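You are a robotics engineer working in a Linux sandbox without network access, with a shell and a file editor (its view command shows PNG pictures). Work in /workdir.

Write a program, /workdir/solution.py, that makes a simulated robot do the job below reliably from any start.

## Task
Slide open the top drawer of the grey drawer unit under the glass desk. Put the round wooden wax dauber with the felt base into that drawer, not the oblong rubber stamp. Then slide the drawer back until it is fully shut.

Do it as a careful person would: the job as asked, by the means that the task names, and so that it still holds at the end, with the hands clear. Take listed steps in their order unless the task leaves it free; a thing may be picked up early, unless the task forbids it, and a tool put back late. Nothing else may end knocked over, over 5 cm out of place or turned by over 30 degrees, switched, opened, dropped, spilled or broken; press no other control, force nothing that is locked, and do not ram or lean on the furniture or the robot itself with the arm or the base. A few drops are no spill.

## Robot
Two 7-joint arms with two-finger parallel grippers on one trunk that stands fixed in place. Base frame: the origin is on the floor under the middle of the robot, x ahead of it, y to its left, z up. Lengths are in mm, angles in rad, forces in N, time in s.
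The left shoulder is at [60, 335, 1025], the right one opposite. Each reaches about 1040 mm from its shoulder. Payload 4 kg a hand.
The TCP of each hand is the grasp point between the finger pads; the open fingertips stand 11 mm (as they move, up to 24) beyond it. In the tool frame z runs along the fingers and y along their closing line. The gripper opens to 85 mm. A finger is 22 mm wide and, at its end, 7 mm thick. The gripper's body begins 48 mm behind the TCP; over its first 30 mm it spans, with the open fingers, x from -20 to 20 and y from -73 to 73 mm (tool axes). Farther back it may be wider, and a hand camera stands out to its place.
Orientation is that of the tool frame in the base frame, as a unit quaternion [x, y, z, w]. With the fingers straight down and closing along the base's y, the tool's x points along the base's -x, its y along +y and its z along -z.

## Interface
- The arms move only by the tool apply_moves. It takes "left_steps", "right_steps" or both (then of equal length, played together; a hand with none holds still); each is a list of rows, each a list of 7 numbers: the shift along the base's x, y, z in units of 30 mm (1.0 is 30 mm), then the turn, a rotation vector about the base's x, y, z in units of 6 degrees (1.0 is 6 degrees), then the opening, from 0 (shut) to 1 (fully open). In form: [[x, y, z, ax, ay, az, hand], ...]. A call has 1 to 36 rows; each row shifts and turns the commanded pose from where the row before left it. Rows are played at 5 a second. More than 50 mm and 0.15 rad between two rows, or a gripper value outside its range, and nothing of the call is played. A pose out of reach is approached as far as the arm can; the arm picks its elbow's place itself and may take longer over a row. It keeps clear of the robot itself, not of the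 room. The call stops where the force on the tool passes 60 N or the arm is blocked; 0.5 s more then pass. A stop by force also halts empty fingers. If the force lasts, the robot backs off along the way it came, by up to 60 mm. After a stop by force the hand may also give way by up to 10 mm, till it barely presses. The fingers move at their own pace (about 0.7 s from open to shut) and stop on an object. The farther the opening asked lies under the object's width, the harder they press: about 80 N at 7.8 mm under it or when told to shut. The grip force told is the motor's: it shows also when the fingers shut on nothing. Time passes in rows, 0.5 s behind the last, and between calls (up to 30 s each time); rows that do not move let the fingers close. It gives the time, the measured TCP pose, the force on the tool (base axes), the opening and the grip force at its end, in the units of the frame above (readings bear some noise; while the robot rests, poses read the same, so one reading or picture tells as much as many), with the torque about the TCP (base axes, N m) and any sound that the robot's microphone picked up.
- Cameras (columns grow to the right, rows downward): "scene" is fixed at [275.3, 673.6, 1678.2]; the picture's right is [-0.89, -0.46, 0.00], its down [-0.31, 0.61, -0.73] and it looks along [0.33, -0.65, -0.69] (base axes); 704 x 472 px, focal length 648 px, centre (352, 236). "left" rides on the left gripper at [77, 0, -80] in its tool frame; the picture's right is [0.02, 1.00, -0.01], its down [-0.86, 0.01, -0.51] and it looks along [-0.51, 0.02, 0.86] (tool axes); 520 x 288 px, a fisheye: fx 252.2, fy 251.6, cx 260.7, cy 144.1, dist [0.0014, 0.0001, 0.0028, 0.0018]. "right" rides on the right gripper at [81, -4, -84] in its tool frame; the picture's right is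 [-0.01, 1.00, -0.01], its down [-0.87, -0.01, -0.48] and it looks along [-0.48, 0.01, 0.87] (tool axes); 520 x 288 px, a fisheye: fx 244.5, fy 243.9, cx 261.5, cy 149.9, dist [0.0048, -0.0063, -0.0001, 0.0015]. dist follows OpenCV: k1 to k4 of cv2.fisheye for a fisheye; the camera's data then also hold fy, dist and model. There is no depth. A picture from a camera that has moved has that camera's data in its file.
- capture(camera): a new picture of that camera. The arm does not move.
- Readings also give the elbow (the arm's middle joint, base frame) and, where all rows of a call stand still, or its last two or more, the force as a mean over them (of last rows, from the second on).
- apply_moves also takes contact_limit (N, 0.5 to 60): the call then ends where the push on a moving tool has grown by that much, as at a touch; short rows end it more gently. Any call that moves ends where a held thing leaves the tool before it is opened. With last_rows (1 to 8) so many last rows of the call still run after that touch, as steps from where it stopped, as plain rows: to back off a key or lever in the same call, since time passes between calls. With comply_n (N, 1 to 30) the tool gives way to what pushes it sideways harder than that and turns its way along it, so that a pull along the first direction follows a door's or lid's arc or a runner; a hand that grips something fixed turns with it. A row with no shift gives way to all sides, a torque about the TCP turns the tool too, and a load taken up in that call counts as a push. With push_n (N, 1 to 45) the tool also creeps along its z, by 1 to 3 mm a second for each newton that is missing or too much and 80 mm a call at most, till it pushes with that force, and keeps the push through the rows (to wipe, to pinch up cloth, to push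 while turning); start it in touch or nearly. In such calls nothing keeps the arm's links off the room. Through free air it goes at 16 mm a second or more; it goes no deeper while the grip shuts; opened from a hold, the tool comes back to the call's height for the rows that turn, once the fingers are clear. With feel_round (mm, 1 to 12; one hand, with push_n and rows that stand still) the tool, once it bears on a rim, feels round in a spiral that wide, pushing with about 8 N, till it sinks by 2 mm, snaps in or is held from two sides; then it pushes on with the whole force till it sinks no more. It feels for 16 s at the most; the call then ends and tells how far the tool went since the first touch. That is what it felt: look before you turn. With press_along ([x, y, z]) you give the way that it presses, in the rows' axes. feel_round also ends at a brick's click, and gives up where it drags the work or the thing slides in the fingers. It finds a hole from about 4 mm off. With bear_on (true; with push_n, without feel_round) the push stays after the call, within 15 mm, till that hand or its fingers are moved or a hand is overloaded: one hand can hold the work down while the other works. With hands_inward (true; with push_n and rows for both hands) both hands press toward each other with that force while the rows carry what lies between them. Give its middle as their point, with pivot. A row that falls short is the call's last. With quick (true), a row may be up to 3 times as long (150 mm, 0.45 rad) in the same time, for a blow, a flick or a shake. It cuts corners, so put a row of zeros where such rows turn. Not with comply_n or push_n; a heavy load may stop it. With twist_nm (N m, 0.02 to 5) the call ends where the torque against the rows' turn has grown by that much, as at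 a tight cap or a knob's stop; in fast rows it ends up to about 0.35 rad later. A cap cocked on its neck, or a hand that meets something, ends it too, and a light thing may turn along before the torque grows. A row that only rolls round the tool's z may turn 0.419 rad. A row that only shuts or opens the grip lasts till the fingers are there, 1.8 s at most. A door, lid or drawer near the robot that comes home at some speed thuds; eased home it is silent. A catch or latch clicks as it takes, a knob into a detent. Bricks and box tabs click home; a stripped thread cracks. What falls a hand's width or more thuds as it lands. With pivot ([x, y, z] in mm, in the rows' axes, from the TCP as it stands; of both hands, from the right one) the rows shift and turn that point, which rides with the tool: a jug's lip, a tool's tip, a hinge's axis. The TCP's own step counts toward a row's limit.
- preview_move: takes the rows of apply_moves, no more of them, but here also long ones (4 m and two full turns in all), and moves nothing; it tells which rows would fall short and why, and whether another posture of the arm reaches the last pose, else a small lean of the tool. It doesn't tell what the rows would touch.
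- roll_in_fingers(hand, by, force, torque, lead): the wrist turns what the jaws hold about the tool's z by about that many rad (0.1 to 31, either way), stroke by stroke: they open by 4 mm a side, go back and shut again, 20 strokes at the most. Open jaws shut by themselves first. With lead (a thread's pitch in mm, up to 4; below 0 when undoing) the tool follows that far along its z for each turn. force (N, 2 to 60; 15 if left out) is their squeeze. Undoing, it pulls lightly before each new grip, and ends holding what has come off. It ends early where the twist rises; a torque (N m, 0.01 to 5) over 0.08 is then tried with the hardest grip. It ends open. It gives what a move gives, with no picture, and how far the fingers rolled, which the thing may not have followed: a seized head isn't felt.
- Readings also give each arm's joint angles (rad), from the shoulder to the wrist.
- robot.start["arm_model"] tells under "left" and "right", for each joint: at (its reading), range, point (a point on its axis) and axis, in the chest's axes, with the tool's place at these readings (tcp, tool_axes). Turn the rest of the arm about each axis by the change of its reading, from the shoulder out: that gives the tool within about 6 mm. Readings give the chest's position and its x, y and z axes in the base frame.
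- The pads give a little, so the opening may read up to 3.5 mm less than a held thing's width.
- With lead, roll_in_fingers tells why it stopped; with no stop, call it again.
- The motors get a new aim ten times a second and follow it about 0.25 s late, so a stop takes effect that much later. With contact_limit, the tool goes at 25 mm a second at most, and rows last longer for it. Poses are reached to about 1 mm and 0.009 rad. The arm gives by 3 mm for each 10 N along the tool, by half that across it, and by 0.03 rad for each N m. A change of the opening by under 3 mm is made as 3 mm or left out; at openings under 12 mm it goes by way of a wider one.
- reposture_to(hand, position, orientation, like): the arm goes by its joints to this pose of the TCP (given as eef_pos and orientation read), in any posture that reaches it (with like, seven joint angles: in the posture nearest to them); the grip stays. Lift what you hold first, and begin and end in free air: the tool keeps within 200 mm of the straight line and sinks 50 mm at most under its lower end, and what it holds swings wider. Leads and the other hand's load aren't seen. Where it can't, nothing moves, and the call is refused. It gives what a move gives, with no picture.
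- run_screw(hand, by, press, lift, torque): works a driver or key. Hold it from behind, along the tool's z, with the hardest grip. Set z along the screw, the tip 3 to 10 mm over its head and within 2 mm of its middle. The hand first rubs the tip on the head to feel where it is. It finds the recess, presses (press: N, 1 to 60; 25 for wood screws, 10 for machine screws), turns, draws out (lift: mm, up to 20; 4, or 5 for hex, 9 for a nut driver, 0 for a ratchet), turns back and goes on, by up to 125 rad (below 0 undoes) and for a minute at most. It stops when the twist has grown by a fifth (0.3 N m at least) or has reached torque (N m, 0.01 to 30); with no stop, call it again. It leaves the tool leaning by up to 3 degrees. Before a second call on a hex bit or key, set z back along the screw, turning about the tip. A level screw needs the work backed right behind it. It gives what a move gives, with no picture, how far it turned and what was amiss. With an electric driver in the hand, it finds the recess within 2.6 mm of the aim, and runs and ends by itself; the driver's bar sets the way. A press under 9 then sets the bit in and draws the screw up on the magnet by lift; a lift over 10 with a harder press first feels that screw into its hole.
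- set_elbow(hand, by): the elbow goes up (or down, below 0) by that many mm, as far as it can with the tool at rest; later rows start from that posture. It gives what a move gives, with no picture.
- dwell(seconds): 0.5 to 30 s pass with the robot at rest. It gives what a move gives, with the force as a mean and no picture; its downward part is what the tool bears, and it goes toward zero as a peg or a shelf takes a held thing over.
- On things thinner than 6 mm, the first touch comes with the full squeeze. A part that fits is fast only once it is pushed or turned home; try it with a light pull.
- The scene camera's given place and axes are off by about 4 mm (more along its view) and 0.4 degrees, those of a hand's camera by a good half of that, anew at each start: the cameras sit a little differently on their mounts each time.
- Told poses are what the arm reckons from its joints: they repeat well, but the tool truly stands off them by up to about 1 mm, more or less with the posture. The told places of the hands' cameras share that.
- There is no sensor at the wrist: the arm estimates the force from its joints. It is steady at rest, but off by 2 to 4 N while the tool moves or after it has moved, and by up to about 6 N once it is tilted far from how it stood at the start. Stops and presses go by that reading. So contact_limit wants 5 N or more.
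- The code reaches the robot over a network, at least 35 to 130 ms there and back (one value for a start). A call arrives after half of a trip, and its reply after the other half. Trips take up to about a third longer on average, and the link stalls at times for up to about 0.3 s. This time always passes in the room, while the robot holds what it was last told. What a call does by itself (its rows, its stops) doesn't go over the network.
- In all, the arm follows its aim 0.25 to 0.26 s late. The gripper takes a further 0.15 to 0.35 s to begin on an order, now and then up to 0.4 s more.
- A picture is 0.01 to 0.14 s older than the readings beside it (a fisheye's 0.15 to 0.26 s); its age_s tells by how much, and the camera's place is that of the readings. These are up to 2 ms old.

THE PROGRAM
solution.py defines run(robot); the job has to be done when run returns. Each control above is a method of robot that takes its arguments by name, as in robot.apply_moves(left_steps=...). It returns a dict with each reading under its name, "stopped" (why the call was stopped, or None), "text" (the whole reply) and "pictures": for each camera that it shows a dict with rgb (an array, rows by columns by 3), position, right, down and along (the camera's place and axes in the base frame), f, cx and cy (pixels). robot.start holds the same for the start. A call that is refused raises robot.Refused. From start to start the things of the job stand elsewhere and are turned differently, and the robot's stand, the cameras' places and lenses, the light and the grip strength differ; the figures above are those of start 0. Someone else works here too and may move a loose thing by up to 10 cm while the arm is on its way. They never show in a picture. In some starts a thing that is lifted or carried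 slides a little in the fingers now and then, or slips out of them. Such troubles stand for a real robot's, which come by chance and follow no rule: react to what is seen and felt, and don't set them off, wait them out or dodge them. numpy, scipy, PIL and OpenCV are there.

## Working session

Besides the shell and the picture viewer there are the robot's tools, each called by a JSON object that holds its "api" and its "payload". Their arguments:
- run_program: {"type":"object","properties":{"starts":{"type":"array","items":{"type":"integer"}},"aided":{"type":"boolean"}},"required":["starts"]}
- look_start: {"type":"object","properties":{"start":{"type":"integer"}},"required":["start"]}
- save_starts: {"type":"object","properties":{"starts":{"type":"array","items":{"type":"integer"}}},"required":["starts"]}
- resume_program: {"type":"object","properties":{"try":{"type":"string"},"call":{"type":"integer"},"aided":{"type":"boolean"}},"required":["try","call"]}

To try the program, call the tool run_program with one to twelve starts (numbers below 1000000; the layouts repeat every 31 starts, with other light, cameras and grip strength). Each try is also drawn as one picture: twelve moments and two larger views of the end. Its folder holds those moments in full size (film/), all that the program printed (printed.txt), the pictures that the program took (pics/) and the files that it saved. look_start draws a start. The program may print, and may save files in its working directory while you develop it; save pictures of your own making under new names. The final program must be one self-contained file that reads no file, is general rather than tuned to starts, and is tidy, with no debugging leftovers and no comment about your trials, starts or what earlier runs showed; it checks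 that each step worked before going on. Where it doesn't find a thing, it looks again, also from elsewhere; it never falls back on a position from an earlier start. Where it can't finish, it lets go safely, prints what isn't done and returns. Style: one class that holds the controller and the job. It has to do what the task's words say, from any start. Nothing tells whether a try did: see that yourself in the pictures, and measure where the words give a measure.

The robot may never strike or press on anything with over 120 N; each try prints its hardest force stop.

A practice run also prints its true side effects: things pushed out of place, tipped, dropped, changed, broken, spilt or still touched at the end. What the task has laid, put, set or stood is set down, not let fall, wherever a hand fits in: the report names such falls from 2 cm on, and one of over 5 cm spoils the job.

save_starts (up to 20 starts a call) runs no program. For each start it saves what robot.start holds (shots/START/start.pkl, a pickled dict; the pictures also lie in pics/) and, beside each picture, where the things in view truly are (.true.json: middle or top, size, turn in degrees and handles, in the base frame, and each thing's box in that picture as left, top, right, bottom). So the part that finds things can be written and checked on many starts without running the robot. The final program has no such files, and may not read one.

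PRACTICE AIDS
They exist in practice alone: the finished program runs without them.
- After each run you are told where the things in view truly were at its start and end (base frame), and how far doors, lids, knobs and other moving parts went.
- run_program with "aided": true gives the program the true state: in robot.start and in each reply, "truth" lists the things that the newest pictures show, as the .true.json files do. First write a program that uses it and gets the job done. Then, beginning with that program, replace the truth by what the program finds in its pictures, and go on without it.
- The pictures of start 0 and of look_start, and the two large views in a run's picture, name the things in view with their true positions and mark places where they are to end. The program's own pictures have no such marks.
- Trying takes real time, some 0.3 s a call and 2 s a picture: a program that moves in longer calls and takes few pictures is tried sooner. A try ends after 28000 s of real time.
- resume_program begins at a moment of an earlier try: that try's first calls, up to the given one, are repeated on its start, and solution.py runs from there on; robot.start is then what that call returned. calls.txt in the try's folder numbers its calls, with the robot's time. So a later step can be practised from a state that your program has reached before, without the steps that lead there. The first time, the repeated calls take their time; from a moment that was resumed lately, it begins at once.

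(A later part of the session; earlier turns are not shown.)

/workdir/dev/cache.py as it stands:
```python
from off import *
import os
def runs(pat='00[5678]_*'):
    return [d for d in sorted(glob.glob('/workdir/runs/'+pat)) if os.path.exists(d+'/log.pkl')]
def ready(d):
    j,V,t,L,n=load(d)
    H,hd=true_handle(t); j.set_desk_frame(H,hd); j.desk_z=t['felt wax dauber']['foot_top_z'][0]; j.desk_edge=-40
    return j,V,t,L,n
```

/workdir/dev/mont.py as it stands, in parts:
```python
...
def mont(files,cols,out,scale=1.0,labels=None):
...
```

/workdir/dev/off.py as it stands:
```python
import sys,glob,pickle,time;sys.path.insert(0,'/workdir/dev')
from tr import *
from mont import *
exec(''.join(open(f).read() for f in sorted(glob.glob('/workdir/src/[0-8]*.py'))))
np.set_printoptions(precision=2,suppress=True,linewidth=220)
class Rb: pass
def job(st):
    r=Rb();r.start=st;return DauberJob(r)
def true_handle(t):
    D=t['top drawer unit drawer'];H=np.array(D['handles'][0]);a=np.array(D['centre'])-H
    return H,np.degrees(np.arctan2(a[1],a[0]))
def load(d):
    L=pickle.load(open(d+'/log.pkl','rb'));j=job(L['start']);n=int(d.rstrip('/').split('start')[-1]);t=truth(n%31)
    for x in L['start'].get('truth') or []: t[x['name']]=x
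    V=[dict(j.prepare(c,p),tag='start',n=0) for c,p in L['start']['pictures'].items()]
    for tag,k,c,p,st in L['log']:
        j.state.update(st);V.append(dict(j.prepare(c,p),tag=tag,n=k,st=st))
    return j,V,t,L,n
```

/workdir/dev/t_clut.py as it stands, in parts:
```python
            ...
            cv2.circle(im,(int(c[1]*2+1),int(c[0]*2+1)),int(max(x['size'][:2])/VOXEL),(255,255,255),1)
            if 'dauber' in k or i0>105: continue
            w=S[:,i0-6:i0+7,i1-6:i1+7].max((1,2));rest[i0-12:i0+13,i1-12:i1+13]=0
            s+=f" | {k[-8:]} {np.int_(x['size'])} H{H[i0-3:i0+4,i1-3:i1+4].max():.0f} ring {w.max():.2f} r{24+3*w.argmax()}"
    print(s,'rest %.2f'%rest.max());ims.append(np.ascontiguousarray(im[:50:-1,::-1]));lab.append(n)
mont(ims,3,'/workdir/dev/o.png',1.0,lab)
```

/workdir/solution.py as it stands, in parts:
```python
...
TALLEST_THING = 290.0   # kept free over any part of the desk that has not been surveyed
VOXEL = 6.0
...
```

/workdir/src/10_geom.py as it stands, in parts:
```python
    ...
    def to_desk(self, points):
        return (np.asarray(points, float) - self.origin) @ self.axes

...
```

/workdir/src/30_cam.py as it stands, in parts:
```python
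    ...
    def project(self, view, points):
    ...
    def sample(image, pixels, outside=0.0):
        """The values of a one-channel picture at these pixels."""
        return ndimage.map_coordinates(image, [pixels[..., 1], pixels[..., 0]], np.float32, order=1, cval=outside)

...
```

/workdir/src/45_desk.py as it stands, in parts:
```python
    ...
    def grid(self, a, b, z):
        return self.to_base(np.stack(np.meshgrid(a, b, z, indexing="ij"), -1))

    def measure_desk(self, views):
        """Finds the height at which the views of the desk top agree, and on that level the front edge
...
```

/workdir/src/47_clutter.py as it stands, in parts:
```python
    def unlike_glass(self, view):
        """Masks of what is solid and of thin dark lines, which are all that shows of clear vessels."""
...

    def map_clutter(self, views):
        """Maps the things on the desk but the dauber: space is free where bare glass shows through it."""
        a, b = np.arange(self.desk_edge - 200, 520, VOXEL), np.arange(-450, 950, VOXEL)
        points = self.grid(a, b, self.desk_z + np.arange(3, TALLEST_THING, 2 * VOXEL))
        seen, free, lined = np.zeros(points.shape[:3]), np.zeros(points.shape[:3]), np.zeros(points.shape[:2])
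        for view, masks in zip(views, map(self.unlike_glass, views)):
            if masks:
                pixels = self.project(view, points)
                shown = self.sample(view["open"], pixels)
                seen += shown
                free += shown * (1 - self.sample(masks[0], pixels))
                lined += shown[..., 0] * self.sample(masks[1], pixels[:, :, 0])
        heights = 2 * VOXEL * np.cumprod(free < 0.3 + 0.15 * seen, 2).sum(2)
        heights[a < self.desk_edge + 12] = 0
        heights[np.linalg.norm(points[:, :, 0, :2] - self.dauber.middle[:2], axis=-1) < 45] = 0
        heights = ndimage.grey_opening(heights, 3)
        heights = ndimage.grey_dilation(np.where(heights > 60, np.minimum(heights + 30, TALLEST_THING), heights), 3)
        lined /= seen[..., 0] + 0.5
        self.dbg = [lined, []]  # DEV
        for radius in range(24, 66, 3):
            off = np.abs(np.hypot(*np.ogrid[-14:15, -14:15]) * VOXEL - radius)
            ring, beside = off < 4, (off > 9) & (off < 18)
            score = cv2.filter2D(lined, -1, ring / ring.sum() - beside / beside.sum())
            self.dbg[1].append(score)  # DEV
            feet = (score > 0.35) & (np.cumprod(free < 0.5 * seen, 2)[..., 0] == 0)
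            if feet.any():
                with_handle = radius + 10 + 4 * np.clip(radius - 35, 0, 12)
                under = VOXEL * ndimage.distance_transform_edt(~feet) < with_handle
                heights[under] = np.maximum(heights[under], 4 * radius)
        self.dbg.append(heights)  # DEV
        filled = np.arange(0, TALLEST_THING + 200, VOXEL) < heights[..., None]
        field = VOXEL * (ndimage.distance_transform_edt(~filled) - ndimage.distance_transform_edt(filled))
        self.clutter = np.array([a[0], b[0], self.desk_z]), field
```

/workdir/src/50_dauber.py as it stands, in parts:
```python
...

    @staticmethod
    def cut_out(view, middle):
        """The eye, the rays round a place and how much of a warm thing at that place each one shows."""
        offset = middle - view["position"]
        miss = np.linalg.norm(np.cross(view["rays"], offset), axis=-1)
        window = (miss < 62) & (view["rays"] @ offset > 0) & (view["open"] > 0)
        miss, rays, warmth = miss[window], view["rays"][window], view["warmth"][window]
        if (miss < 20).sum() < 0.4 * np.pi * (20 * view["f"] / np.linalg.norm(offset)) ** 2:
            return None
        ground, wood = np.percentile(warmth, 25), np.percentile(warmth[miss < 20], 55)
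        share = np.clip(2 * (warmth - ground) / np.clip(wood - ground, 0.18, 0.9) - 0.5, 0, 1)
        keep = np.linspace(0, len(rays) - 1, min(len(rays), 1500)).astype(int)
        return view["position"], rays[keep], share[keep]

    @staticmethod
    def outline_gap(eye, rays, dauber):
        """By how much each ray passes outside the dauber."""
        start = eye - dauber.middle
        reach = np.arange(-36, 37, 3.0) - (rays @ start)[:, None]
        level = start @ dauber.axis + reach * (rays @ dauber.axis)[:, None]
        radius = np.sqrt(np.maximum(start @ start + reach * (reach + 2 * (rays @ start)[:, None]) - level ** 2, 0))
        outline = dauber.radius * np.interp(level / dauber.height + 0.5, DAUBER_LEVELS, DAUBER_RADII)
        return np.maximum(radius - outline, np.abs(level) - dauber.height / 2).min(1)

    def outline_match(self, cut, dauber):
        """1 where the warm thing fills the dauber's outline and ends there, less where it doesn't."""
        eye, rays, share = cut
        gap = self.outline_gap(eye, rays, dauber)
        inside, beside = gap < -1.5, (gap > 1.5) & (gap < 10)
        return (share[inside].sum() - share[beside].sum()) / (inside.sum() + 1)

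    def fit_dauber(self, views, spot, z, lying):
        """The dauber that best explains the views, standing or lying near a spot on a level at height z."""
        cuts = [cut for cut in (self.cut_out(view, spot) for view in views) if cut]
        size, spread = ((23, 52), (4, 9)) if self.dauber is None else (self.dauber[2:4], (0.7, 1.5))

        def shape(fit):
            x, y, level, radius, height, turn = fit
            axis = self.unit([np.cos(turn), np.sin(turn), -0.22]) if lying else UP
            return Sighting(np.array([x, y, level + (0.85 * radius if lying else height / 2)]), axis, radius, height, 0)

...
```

View /workdir/dev/o.png

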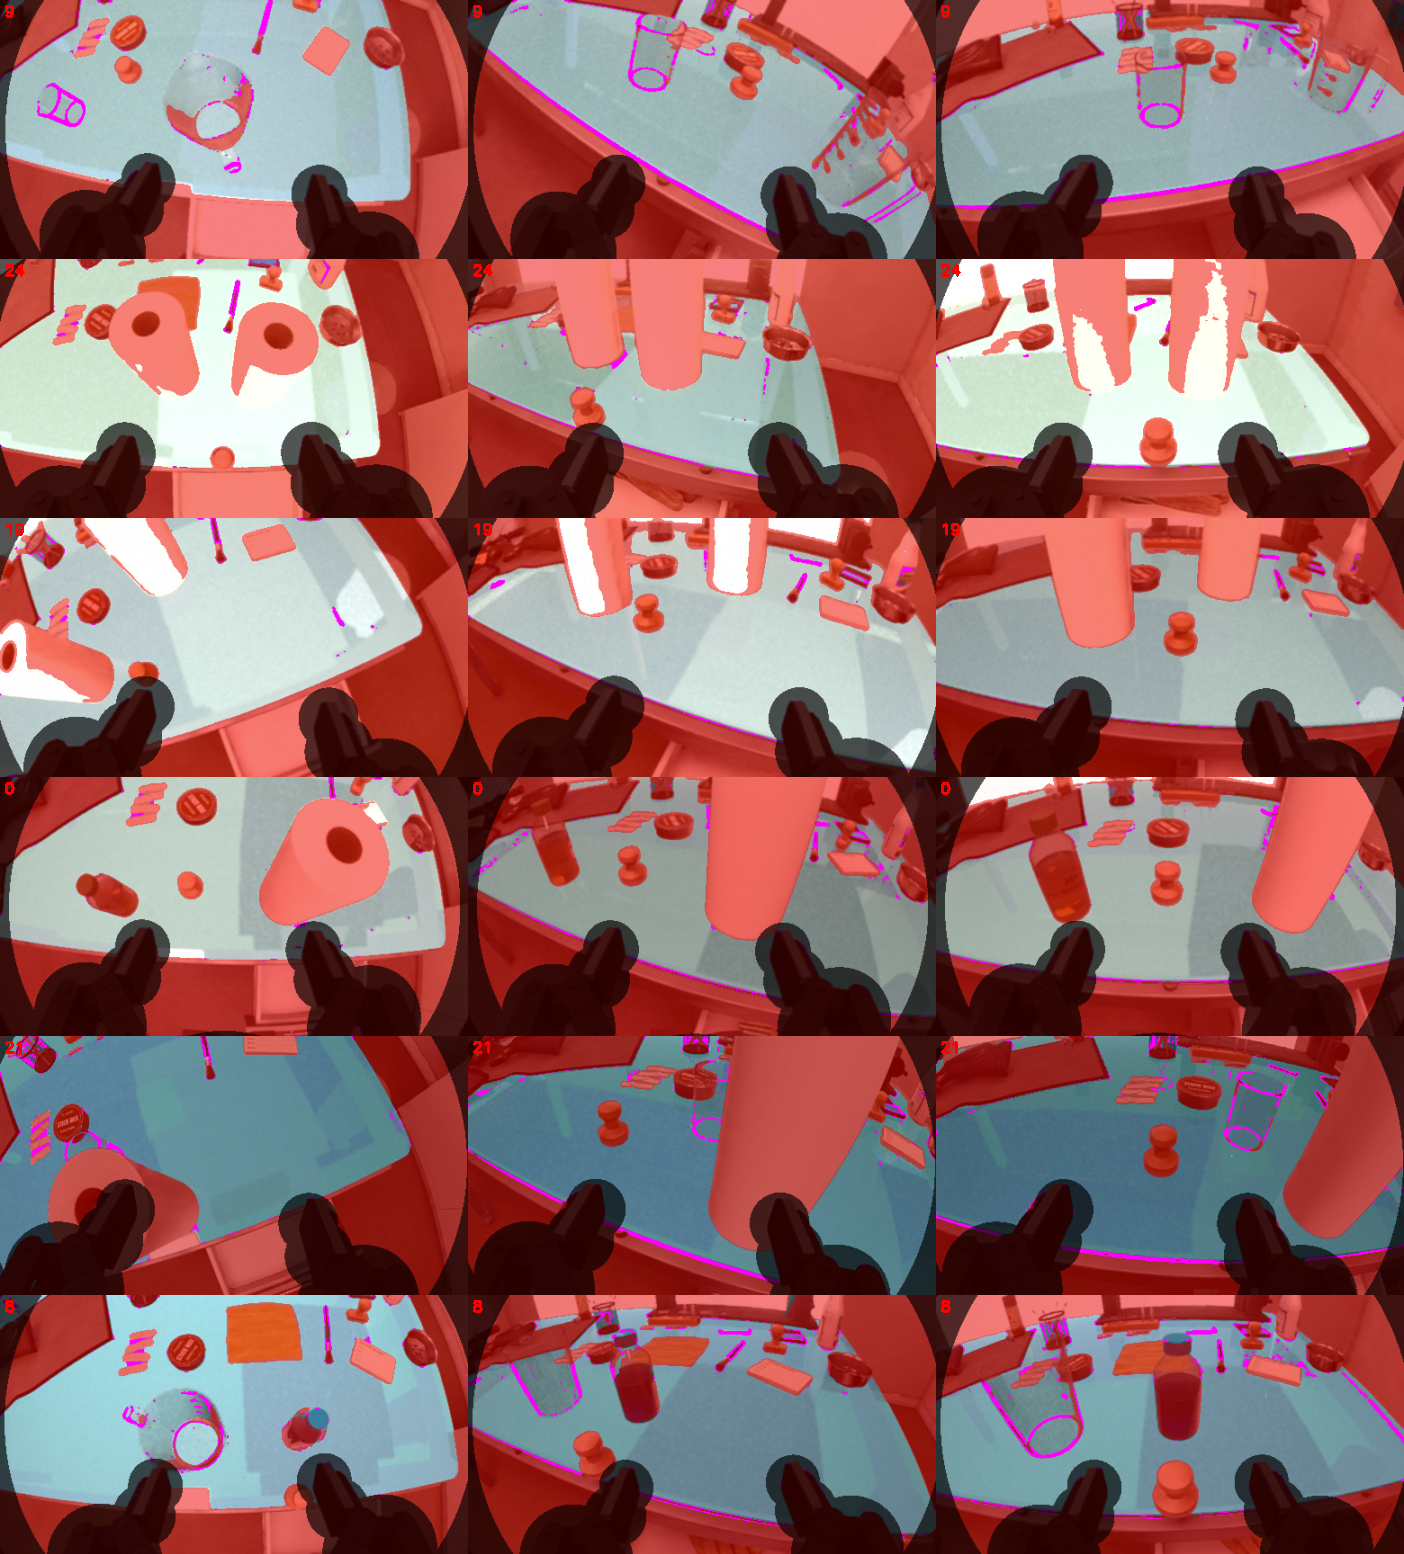

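```bash
cd /workdir; python3 - <<'E'
s=open('src/47_clutter.py').read()
i=s.index('        lined /= seen');k=s.index('        self.dbg.append(heights)')
s=s[:i]+'''        clear = free[..., 0] > 0.4 * seen[..., 0]
        heights = np.maximum(heights, self.clear_vessels(lined / (seen[..., 0] + 0.5), clear))
'''+s[k:]
s=s.replace('''    def map_clutter(''','''    def clear_vessels(self, lined, clear):
        """Heights to keep off, on a map of the desk, for rings of dark lines with glass showing inside."""
        x, y = np.mgrid[-14:15, -14:15] * VOXEL
        sectors = np.floor(np.arctan2(y, x) * 4 / np.pi) % 8 == np.arange(8)[:, None, None]
        heights = np.zeros(lined.shape)
        self.dbg = [lined, []]  # DEV
        for radius in range(24, 63, 3):
            off = np.abs(np.hypot(x, y) - radius)
            arcs = [cv2.filter2D(lined, -1, ring / ring.sum() - beside / beside.sum())
                    for ring, beside in zip(sectors & (off < 4), sectors & (off > 9) & (off < 18))]
            self.dbg[1].append(clear * np.sort(arcs, 0)[1:4].mean(0))  # DEV
            feet = clear & (np.sort(arcs, 0)[1:4].mean(0) > 0.12)
            if feet.any():
                with_handle = radius + 6 + 5 * np.clip(radius - 36, 0, 10)
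                heights[VOXEL * ndimage.distance_transform_edt(~feet) < with_handle] = min(3.8 * radius, 200)
        return heights

    def map_clutter(''')
open('src/47_clutter.py','w').write(s)
s=open('dev/t_clut.py').read()
s=s.replace("if 'dauber' in k or i0>105: continue","if not ('beaker' in k or 'jug' in k) or i0>105 or i1<12: continue").replace("'rest %.2f'%rest.max()","'rest %.2f'%rest[:85].max()")
open('dev/t_clut.py','w').write(s)
E
cd dev; python3 t_clut.py '008*' '007_start[14]' '007_start10' '007_start22' '006_start20' '005_start13'
```

```text
0 0.9s rest 0.11
12 0.8s | b beaker [ 80  76 102] H194 ring 0.52 r33 rest 0.12
19 0.9s rest 0.06
21 1.0s | b beaker [ 77  73 105] H137 ring 0.45 r30 rest 0.13
23 0.9s rest 0.09
24 1.0s rest 0.11
26 1.0s rest 0.11
29 1.3s | b beaker [71 68 96] H137 ring 0.49 r30 rest 0.08
30 1.4s rest 0.11
6 1.1s | b beaker [77 73 93] H137 ring 0.50 r30 rest 0.10
8 1.0s | ring jug [185 128 151] H200 ring 0.48 r48 rest 0.09
9 1.0s | ring jug [184 127 162] H200 ring 0.19 r48 | b beaker [ 79  75 106] H171 ring 0.58 r30 rest 0.10
1 1.1s rest 0.09
4 1.2s | b beaker [ 79  75 105] H148 ring 0.49 r33 rest 0.10
10 1.1s rest 0.12
22 1.1s rest 0.11
20 1.1s | ring jug [181 126 163] H200 ring 0.29 r51 rest 0.12
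13 1.0s | b beaker [ 77  73 104] H148 ring 0.43 r33 rest 0.10
```

View /workdir/dev/o.png

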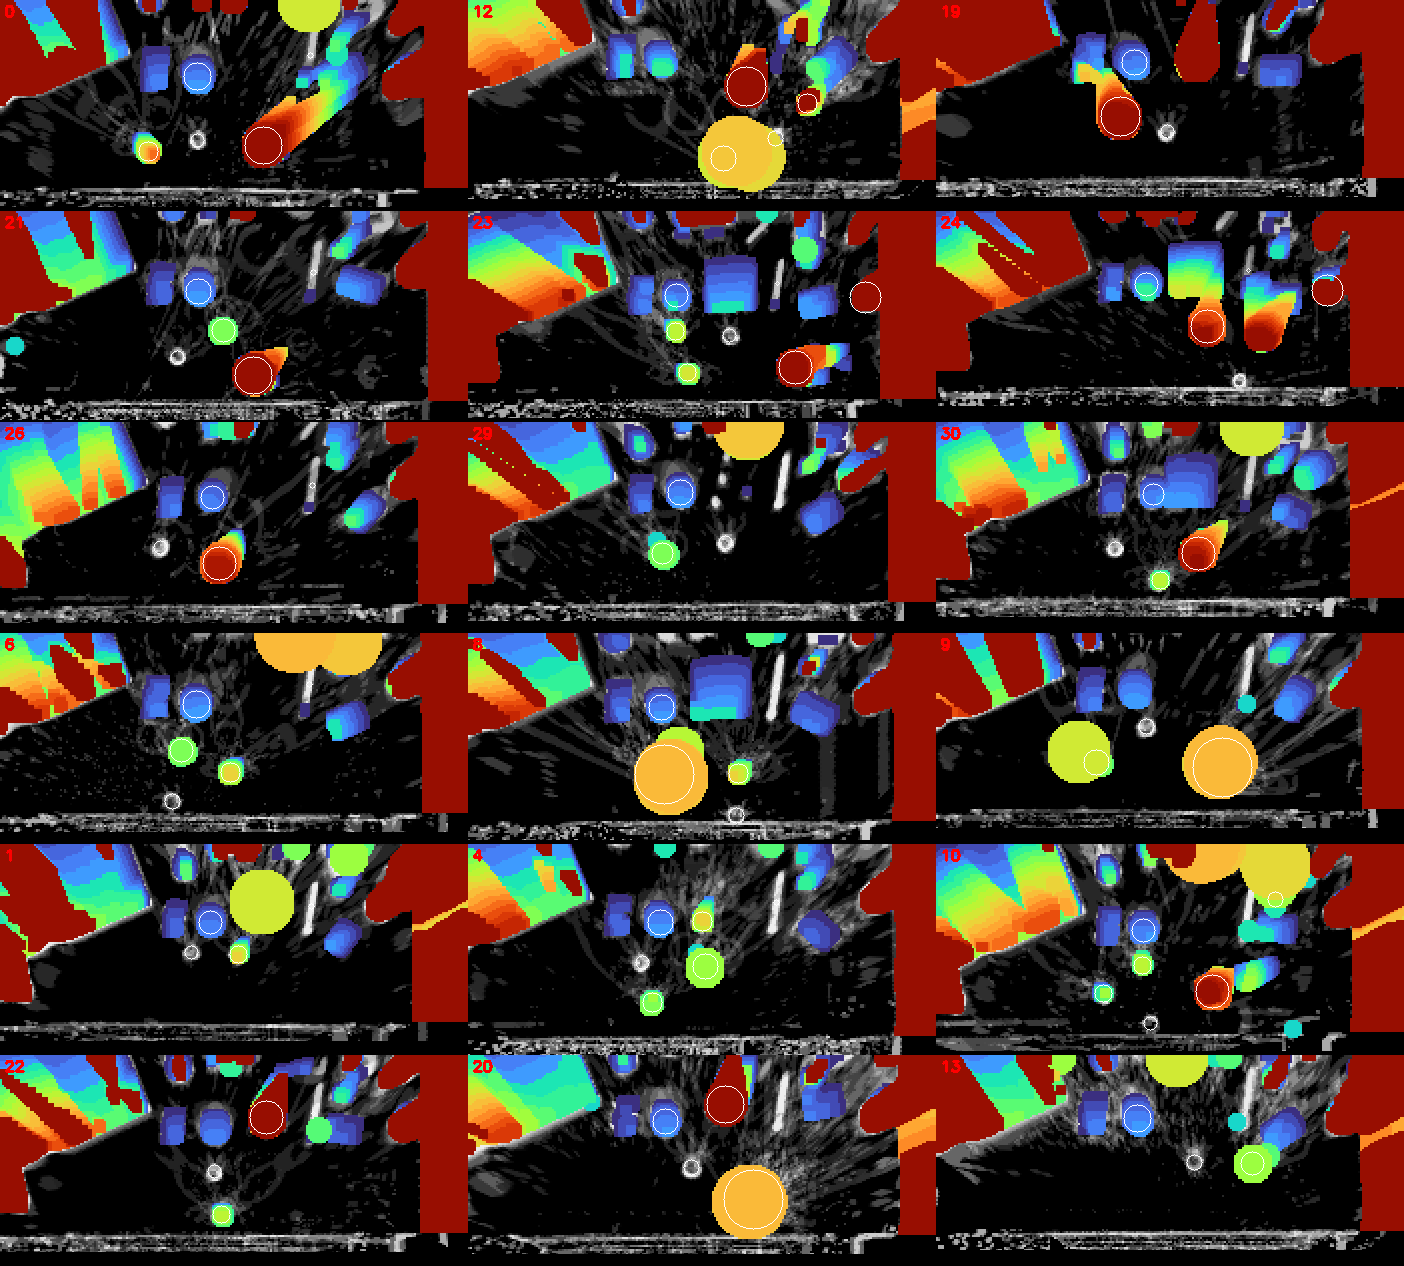

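```bash
cd /workdir/dev; cat > t_ring.py <<'E'
from cache import *
def feats(v,glass):
    l=v['light'];w=v['warmth'];k=np.ones((7,7))
    bh=cv2.morphologyEx(l,cv2.MORPH_BLACKHAT,k);th=cv2.morphologyEx(l,cv2.MORPH_TOPHAT,k)
    g=ndimage.gaussian_gradient_magnitude(l,0.8);lap=ndimage.gaussian_laplace(l-l.mean(),1.2)
    d=lambda x:cv2.dilate(np.float32(x),np.ones((3,3)))
    m=lambda x:np.median(np.abs(x[glass]))
    return [d(bh>0.02+3*m(bh)),d(np.clip((bh-2*m(bh))/0.04,0,1)),np.clip((g-2*m(g))/0.01,0,1),d(np.clip((g-2.5*m(g))/0.015,0,1)),np.clip((np.abs(lap)-2*m(lap))/0.006,0,1),d(np.clip((lap-2*m(lap))/0.006,0,1))]
x, y = np.mgrid[-14:15, -14:15] * VOXEL
sectors = np.floor(np.arctan2(y, x) * 4 / np.pi) % 8 == np.arange(8)[:, None, None]
def rings(lined):
    o=[]
    for radius in range(24, 63, 3):
        off = np.abs(np.hypot(x, y) - radius)
        arcs = [cv2.filter2D(lined, -1, ring / ring.sum() - beside / beside.sum()) for ring, beside in zip(sectors & (off < 4), sectors & (off > 9) & (off < 20)&(np.hypot(x,y)<radius+OUT))]
        o.append(np.sort(arcs, 0)[1:4].mean(0))
    return np.max(o,0)
for d in sum([runs(p) for p in sys.argv[1:]],[]):
    j,V,t,L,n=ready(d);W=L['truth']['felt wax dauber']
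    U=[v for v in V if v['tag'] in ('first','high','low','survey')]
    j.measure_desk(U);j.dauber=j.fit_dauber(U,np.array(W['centre'],float),j.desk_z,False)
    a, b = np.arange(j.desk_edge, 400, VOXEL), np.arange(-300, 750, VOXEL);P=j.grid(a,b,[j.desk_z+3])[:,:,0]
    F=0;seen=0;free=0
    for v in U:
        m=j.unlike_glass(v);px=j.project(v,P);sh=j.sample(v['open'],px);seen=seen+sh;free=free+sh*(1-j.sample(m[0],px))
        F=F+sh*np.array([j.sample(np.float32(f),px) for f in feats(v,(m[0]==0)&(v['open']>0))])
    clear=ndimage.distance_transform_edt(ndimage.binary_closing(free>0.3*seen,np.ones((3,3)),border_value=1))
    s=f'{n:2}'
    for OUT in (30,0):
      for f in F:
        R=rings(f/(seen+.5)*(clear>2))*(clear>3);rest=R.copy();g=[]
        for k,X in {**t,**L['truth']}.items():
            if 'beaker' in k or 'jug' in k:
                dd=np.linalg.norm(P[...,:2]-X['centre'][:2],axis=-1);g.append(R[dd<45].max());rest[dd<110]=0
        s+=' | %3s %2.0f'%('%.0f'%(100*min(g)) if g else '',100*rest.max())
    print(s)
E
python3 t_ring.py '008*' '007_start[14]' '007_start10' '007_start22' '00[56]_start20' '005_start13' '005_start9'
```

```text
 0 |     10 |     10 |     17 |     14 |     14 |     19 |     12 |     12 |     21 |     22 |     20 |     18
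12 |  57 15 |  51 16 |  51 14 |  51 15 |  48 16 |  45 23 |  72 14 |  67 14 |  67 17 |  66 22 |  59 19 |  61 18
19 |     10 |     10 |     12 |     12 |     11 |     13 |     13 |     13 |     22 |     26 |     21 |     17
21 |  51 11 |  48 11 |  42 15 |  43 14 |  37 13 |  47 17 |  54 19 |  53 19 |  55 18 |  58 21 |  49 19 |  53 19
23 |     14 |     15 |     14 |     16 |     15 |     15 |     12 |     14 |     26 |     27 |     29 |     18
24 |      9 |     13 |     16 |     19 |     19 |     15 |     12 |     12 |     20 |     24 |     15 |     18
26 |     11 |     10 |     18 |     24 |     25 |     13 |     13 |     13 |     21 |     24 |     19 |     16
29 |  47  8 |  44  9 |  44 16 |  42 19 |  38 15 |  41 13 |  39 14 |  38 12 |  34 22 |  33 25 |  29 18 |  33 21
30 |     13 |     12 |     16 |     20 |     18 |     18 |     16 |     16 |     17 |     24 |     17 |     16
 6 |  55 10 |  50 11 |  47 19 |  50 22 |  40 13 |  52 16 |  55 13 |  52 13 |  47 17 |  48 19 |  37 15 |  48 21
 8 |  49 15 |  43 14 |  44 16 |  39 18 |  38 12 |  38 15 |  52 17 |  47 17 |  48 21 |  53 24 |  45 21 |  42 19
 9 |  21 13 |  21 16 |  26 20 |  28 29 |  23 27 |  18 26 |  20 14 |  20 14 |  23 17 |  29 24 |  19 21 |  26 16
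 1 |     31 |     27 |     21 |     20 |     19 |     25 |     35 |     33 |     25 |     28 |     24 |     27
 4 |  50 17 |  47 18 |  50 18 |  46 18 |  44 15 |  50 16 |  50 17 |  49 15 |  54 22 |  54 19 |  51 15 |  48 16
10 |     17 |     18 |     40 |     27 |     15 |     19 |     14 |     13 |     47 |     25 |     20 |     19
22 |     11 |     10 |     13 |     13 |     13 |     16 |     18 |     15 |     20 |     20 |     17 |     17
20 |  35 13 |  30 11 |  35 14 |  33 20 |  34 16 |  26 14 |  27 19 |  22 14 |  24 25 |  28 25 |  26 19 |  23 23
20 |  33 13 |  26 13 |  32 23 |  30 30 |  30 28 |  22 20 |  27 19 |  19 19 |  28 27 |  28 31 |  22 28 |  18 20
13 |  45 14 |  42 13 |  40 16 |  38 17 |  35 14 |  41 18 |  51 28 |  48 23 |  49 23 |  51 24 |  46 19 |  53 24
 9 |  18 12 |  18 17 |  29 23 |  30 29 |  25 17 |  18 22 |  21 14 |  21 12 |  28 16 |  33 16 |  28 14 |  26 13
```

```bash
cd /workdir; python3 - <<'E'
s=open('src/47_clutter.py').read()
i=s.index('    def clear_vessels')
s=s[:i]+'''    @staticmethod
    def clear_vessels(lined, clear, faintest):
        """Heights to keep off, on a map of the desk, for rings of dark lines with bare glass inside."""
        x, y = np.mgrid[-14:15, -14:15] * VOXEL
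        sectors = np.floor(np.arctan2(y, x) * 4 / np.pi) % 8 == np.arange(8)[:, None, None]
        space = VOXEL * ndimage.distance_transform_edt(ndimage.binary_closing(clear, np.ones((3, 3))))
        radii, scores = np.arange(24, 63, 3), []
        for radius in radii:
            off = np.abs(np.hypot(x, y) - radius)
            arcs = [cv2.filter2D(lined * (space > 12), -1, ring / ring.sum() - beside / beside.sum())
                    for ring, beside in zip(sectors & (off < 4), sectors & (off > 9) & (off < 20))]
            scores.append(np.sort(arcs, 0)[1:4].mean(0) * (space > 0.6 * radius))
        scores, heights = np.array(scores), np.zeros(lined.shape)
        rows, columns = np.indices(lined.shape)
        while scores.max() > faintest:
            size, row, column = np.unravel_index(np.argmax(scores), scores.shape)
            radius, away = radii[size], VOXEL * np.hypot(rows - row, columns - column)
            handle = 5 * np.clip(radius - 36, 0, 10)
            heights = np.maximum(heights, (away < radius + 14 + handle) * min(4 * radius, 200))
            scores[away < radius + radii[:, None, None] + 12] = 0
        return heights

    def map_clutter(self, views, faintest):
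        """Maps the things on the desk but the dauber: space is free where bare glass shows through it."""
        a, b = np.arange(self.desk_edge - 200, 520, VOXEL), np.arange(-450, 950, VOXEL)
        points = self.grid(a, b, self.desk_z + np.arange(3, TALLEST_THING, 2 * VOXEL))
        seen, free, lined = np.zeros(points.shape[:3]), np.zeros(points.shape[:3]), np.zeros(points.shape[:2])
        for view, masks in zip(views, map(self.unlike_glass, views)):
            if masks:
                pixels = self.project(view, points)
                shown = self.sample(view["open"], pixels)
                seen += shown
                free += shown * (1 - self.sample(masks[0], pixels))
                lined += shown[..., 0] * self.sample(masks[1], pixels[:, :, 0])
        on_desk = a[:, None] > self.desk_edge + 12
        heights = 2 * VOXEL * np.cumprod(free < 0.3 + 0.15 * seen, 2).sum(2) * on_desk
        heights[np.linalg.norm(points[:, :, 0, :2] - self.dauber.middle[:2], axis=-1) < 45] = 0
        heights = ndimage.grey_opening(heights, 3)
        heights = ndimage.grey_dilation(np.where(heights > 60, np.minimum(heights + 30, TALLEST_THING), heights), 3)
        clear = on_desk & (free[..., 0] > 0.3 * seen[..., 0])
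        heights = np.maximum(heights, self.clear_vessels(lined / (seen[..., 0] + 0.5), clear, faintest))
        self.dbg = lined / (seen[..., 0] + 0.5), heights  # DEV
        filled = np.arange(0, TALLEST_THING + 200, VOXEL) < heights[..., None]
        field = VOXEL * (ndimage.distance_transform_edt(~filled) - ndimage.distance_transform_edt(filled))
        self.clutter = np.array([a[0], b[0], self.desk_z]), field

'''
open('src/47_clutter.py','w').write(s)
E
cat > dev/t_clut.py <<'E'
from cache import *
def drawmap(j,T):
    lined,H=j.dbg;corner=j.clutter[0]
    im=cv2.applyColorMap(np.uint8(H/300*255),cv2.COLORMAP_TURBO);im[H==0]=(lined[H==0,None]*255)
    im=cv2.resize(im,None,fx=2,fy=2,interpolation=0);s=''
    for k,x in T.items():
        if 'foot_top_z' in x and x['foot_top_z'][0]>j.desk_z-20 and np.diff(x['foot_top_z'])[0]>20:
            c=(j.to_desk(x['centre'])-corner)[:2]/VOXEL;i0,i1=np.round(c).astype(int)
            cv2.circle(im,(int(c[1]*2+1),int(c[0]*2+1)),int(max(x['size'][:2])/VOXEL),(255,255,255),1)
            h=np.diff(x['foot_top_z'])[0]
            if 'dauber' in k or i0>105 or i1<12 or h<50: continue
            if H[i0-3:i0+4,i1-3:i1+4].max()<h: s+=f" LOW {k} {h} {H[i0-3:i0+4,i1-3:i1+4].max()}"
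    return np.ascontiguousarray(im[:50:-1,::-1]),s
if __name__=='__main__':
  ims=[];lab=[]
  for d in sum([runs(p) for p in sys.argv[1:]],[]):
    j,V,t,L,n=ready(d);W=L['truth']['felt wax dauber']
    U=[v for v in V if v['tag'] in ('first','high','low','survey')]
    if len(U)<4: continue
    j.measure_desk(U);j.dauber=j.fit_dauber(U,np.array(W['centre'],float),j.desk_z,False)
    j.map_clutter(U,.13);im,s=drawmap(j,{**t,**L['truth']});ims.append(im);lab.append(n)
    if s: print(n,s)
  mont(ims,3,'/workdir/dev/o.png',0.8,lab)
E
cd dev; python3 t_clut.py '008_start[689]' '008_start12' '007_start[14]' '007_start10' '006_start20' '005_start13'
cat > v3.py <<'E'
from cache import *
ims=[];lab=[]
for d in runs('00[5678]*'):
    j,V,t,L,n=ready(d)
    for v in V:
        if v['tag']=='inside' and n not in lab: ims.append(np.ascontiguousarray(v['rgb'][:,60:460,::-1]));lab.append(n)
mont(ims,5,'/workdir/dev/o2.png',0.65,lab)
E
python3 v3.py
```

```text
4  LOW bore oil refill bottle 153.0 150.0
```

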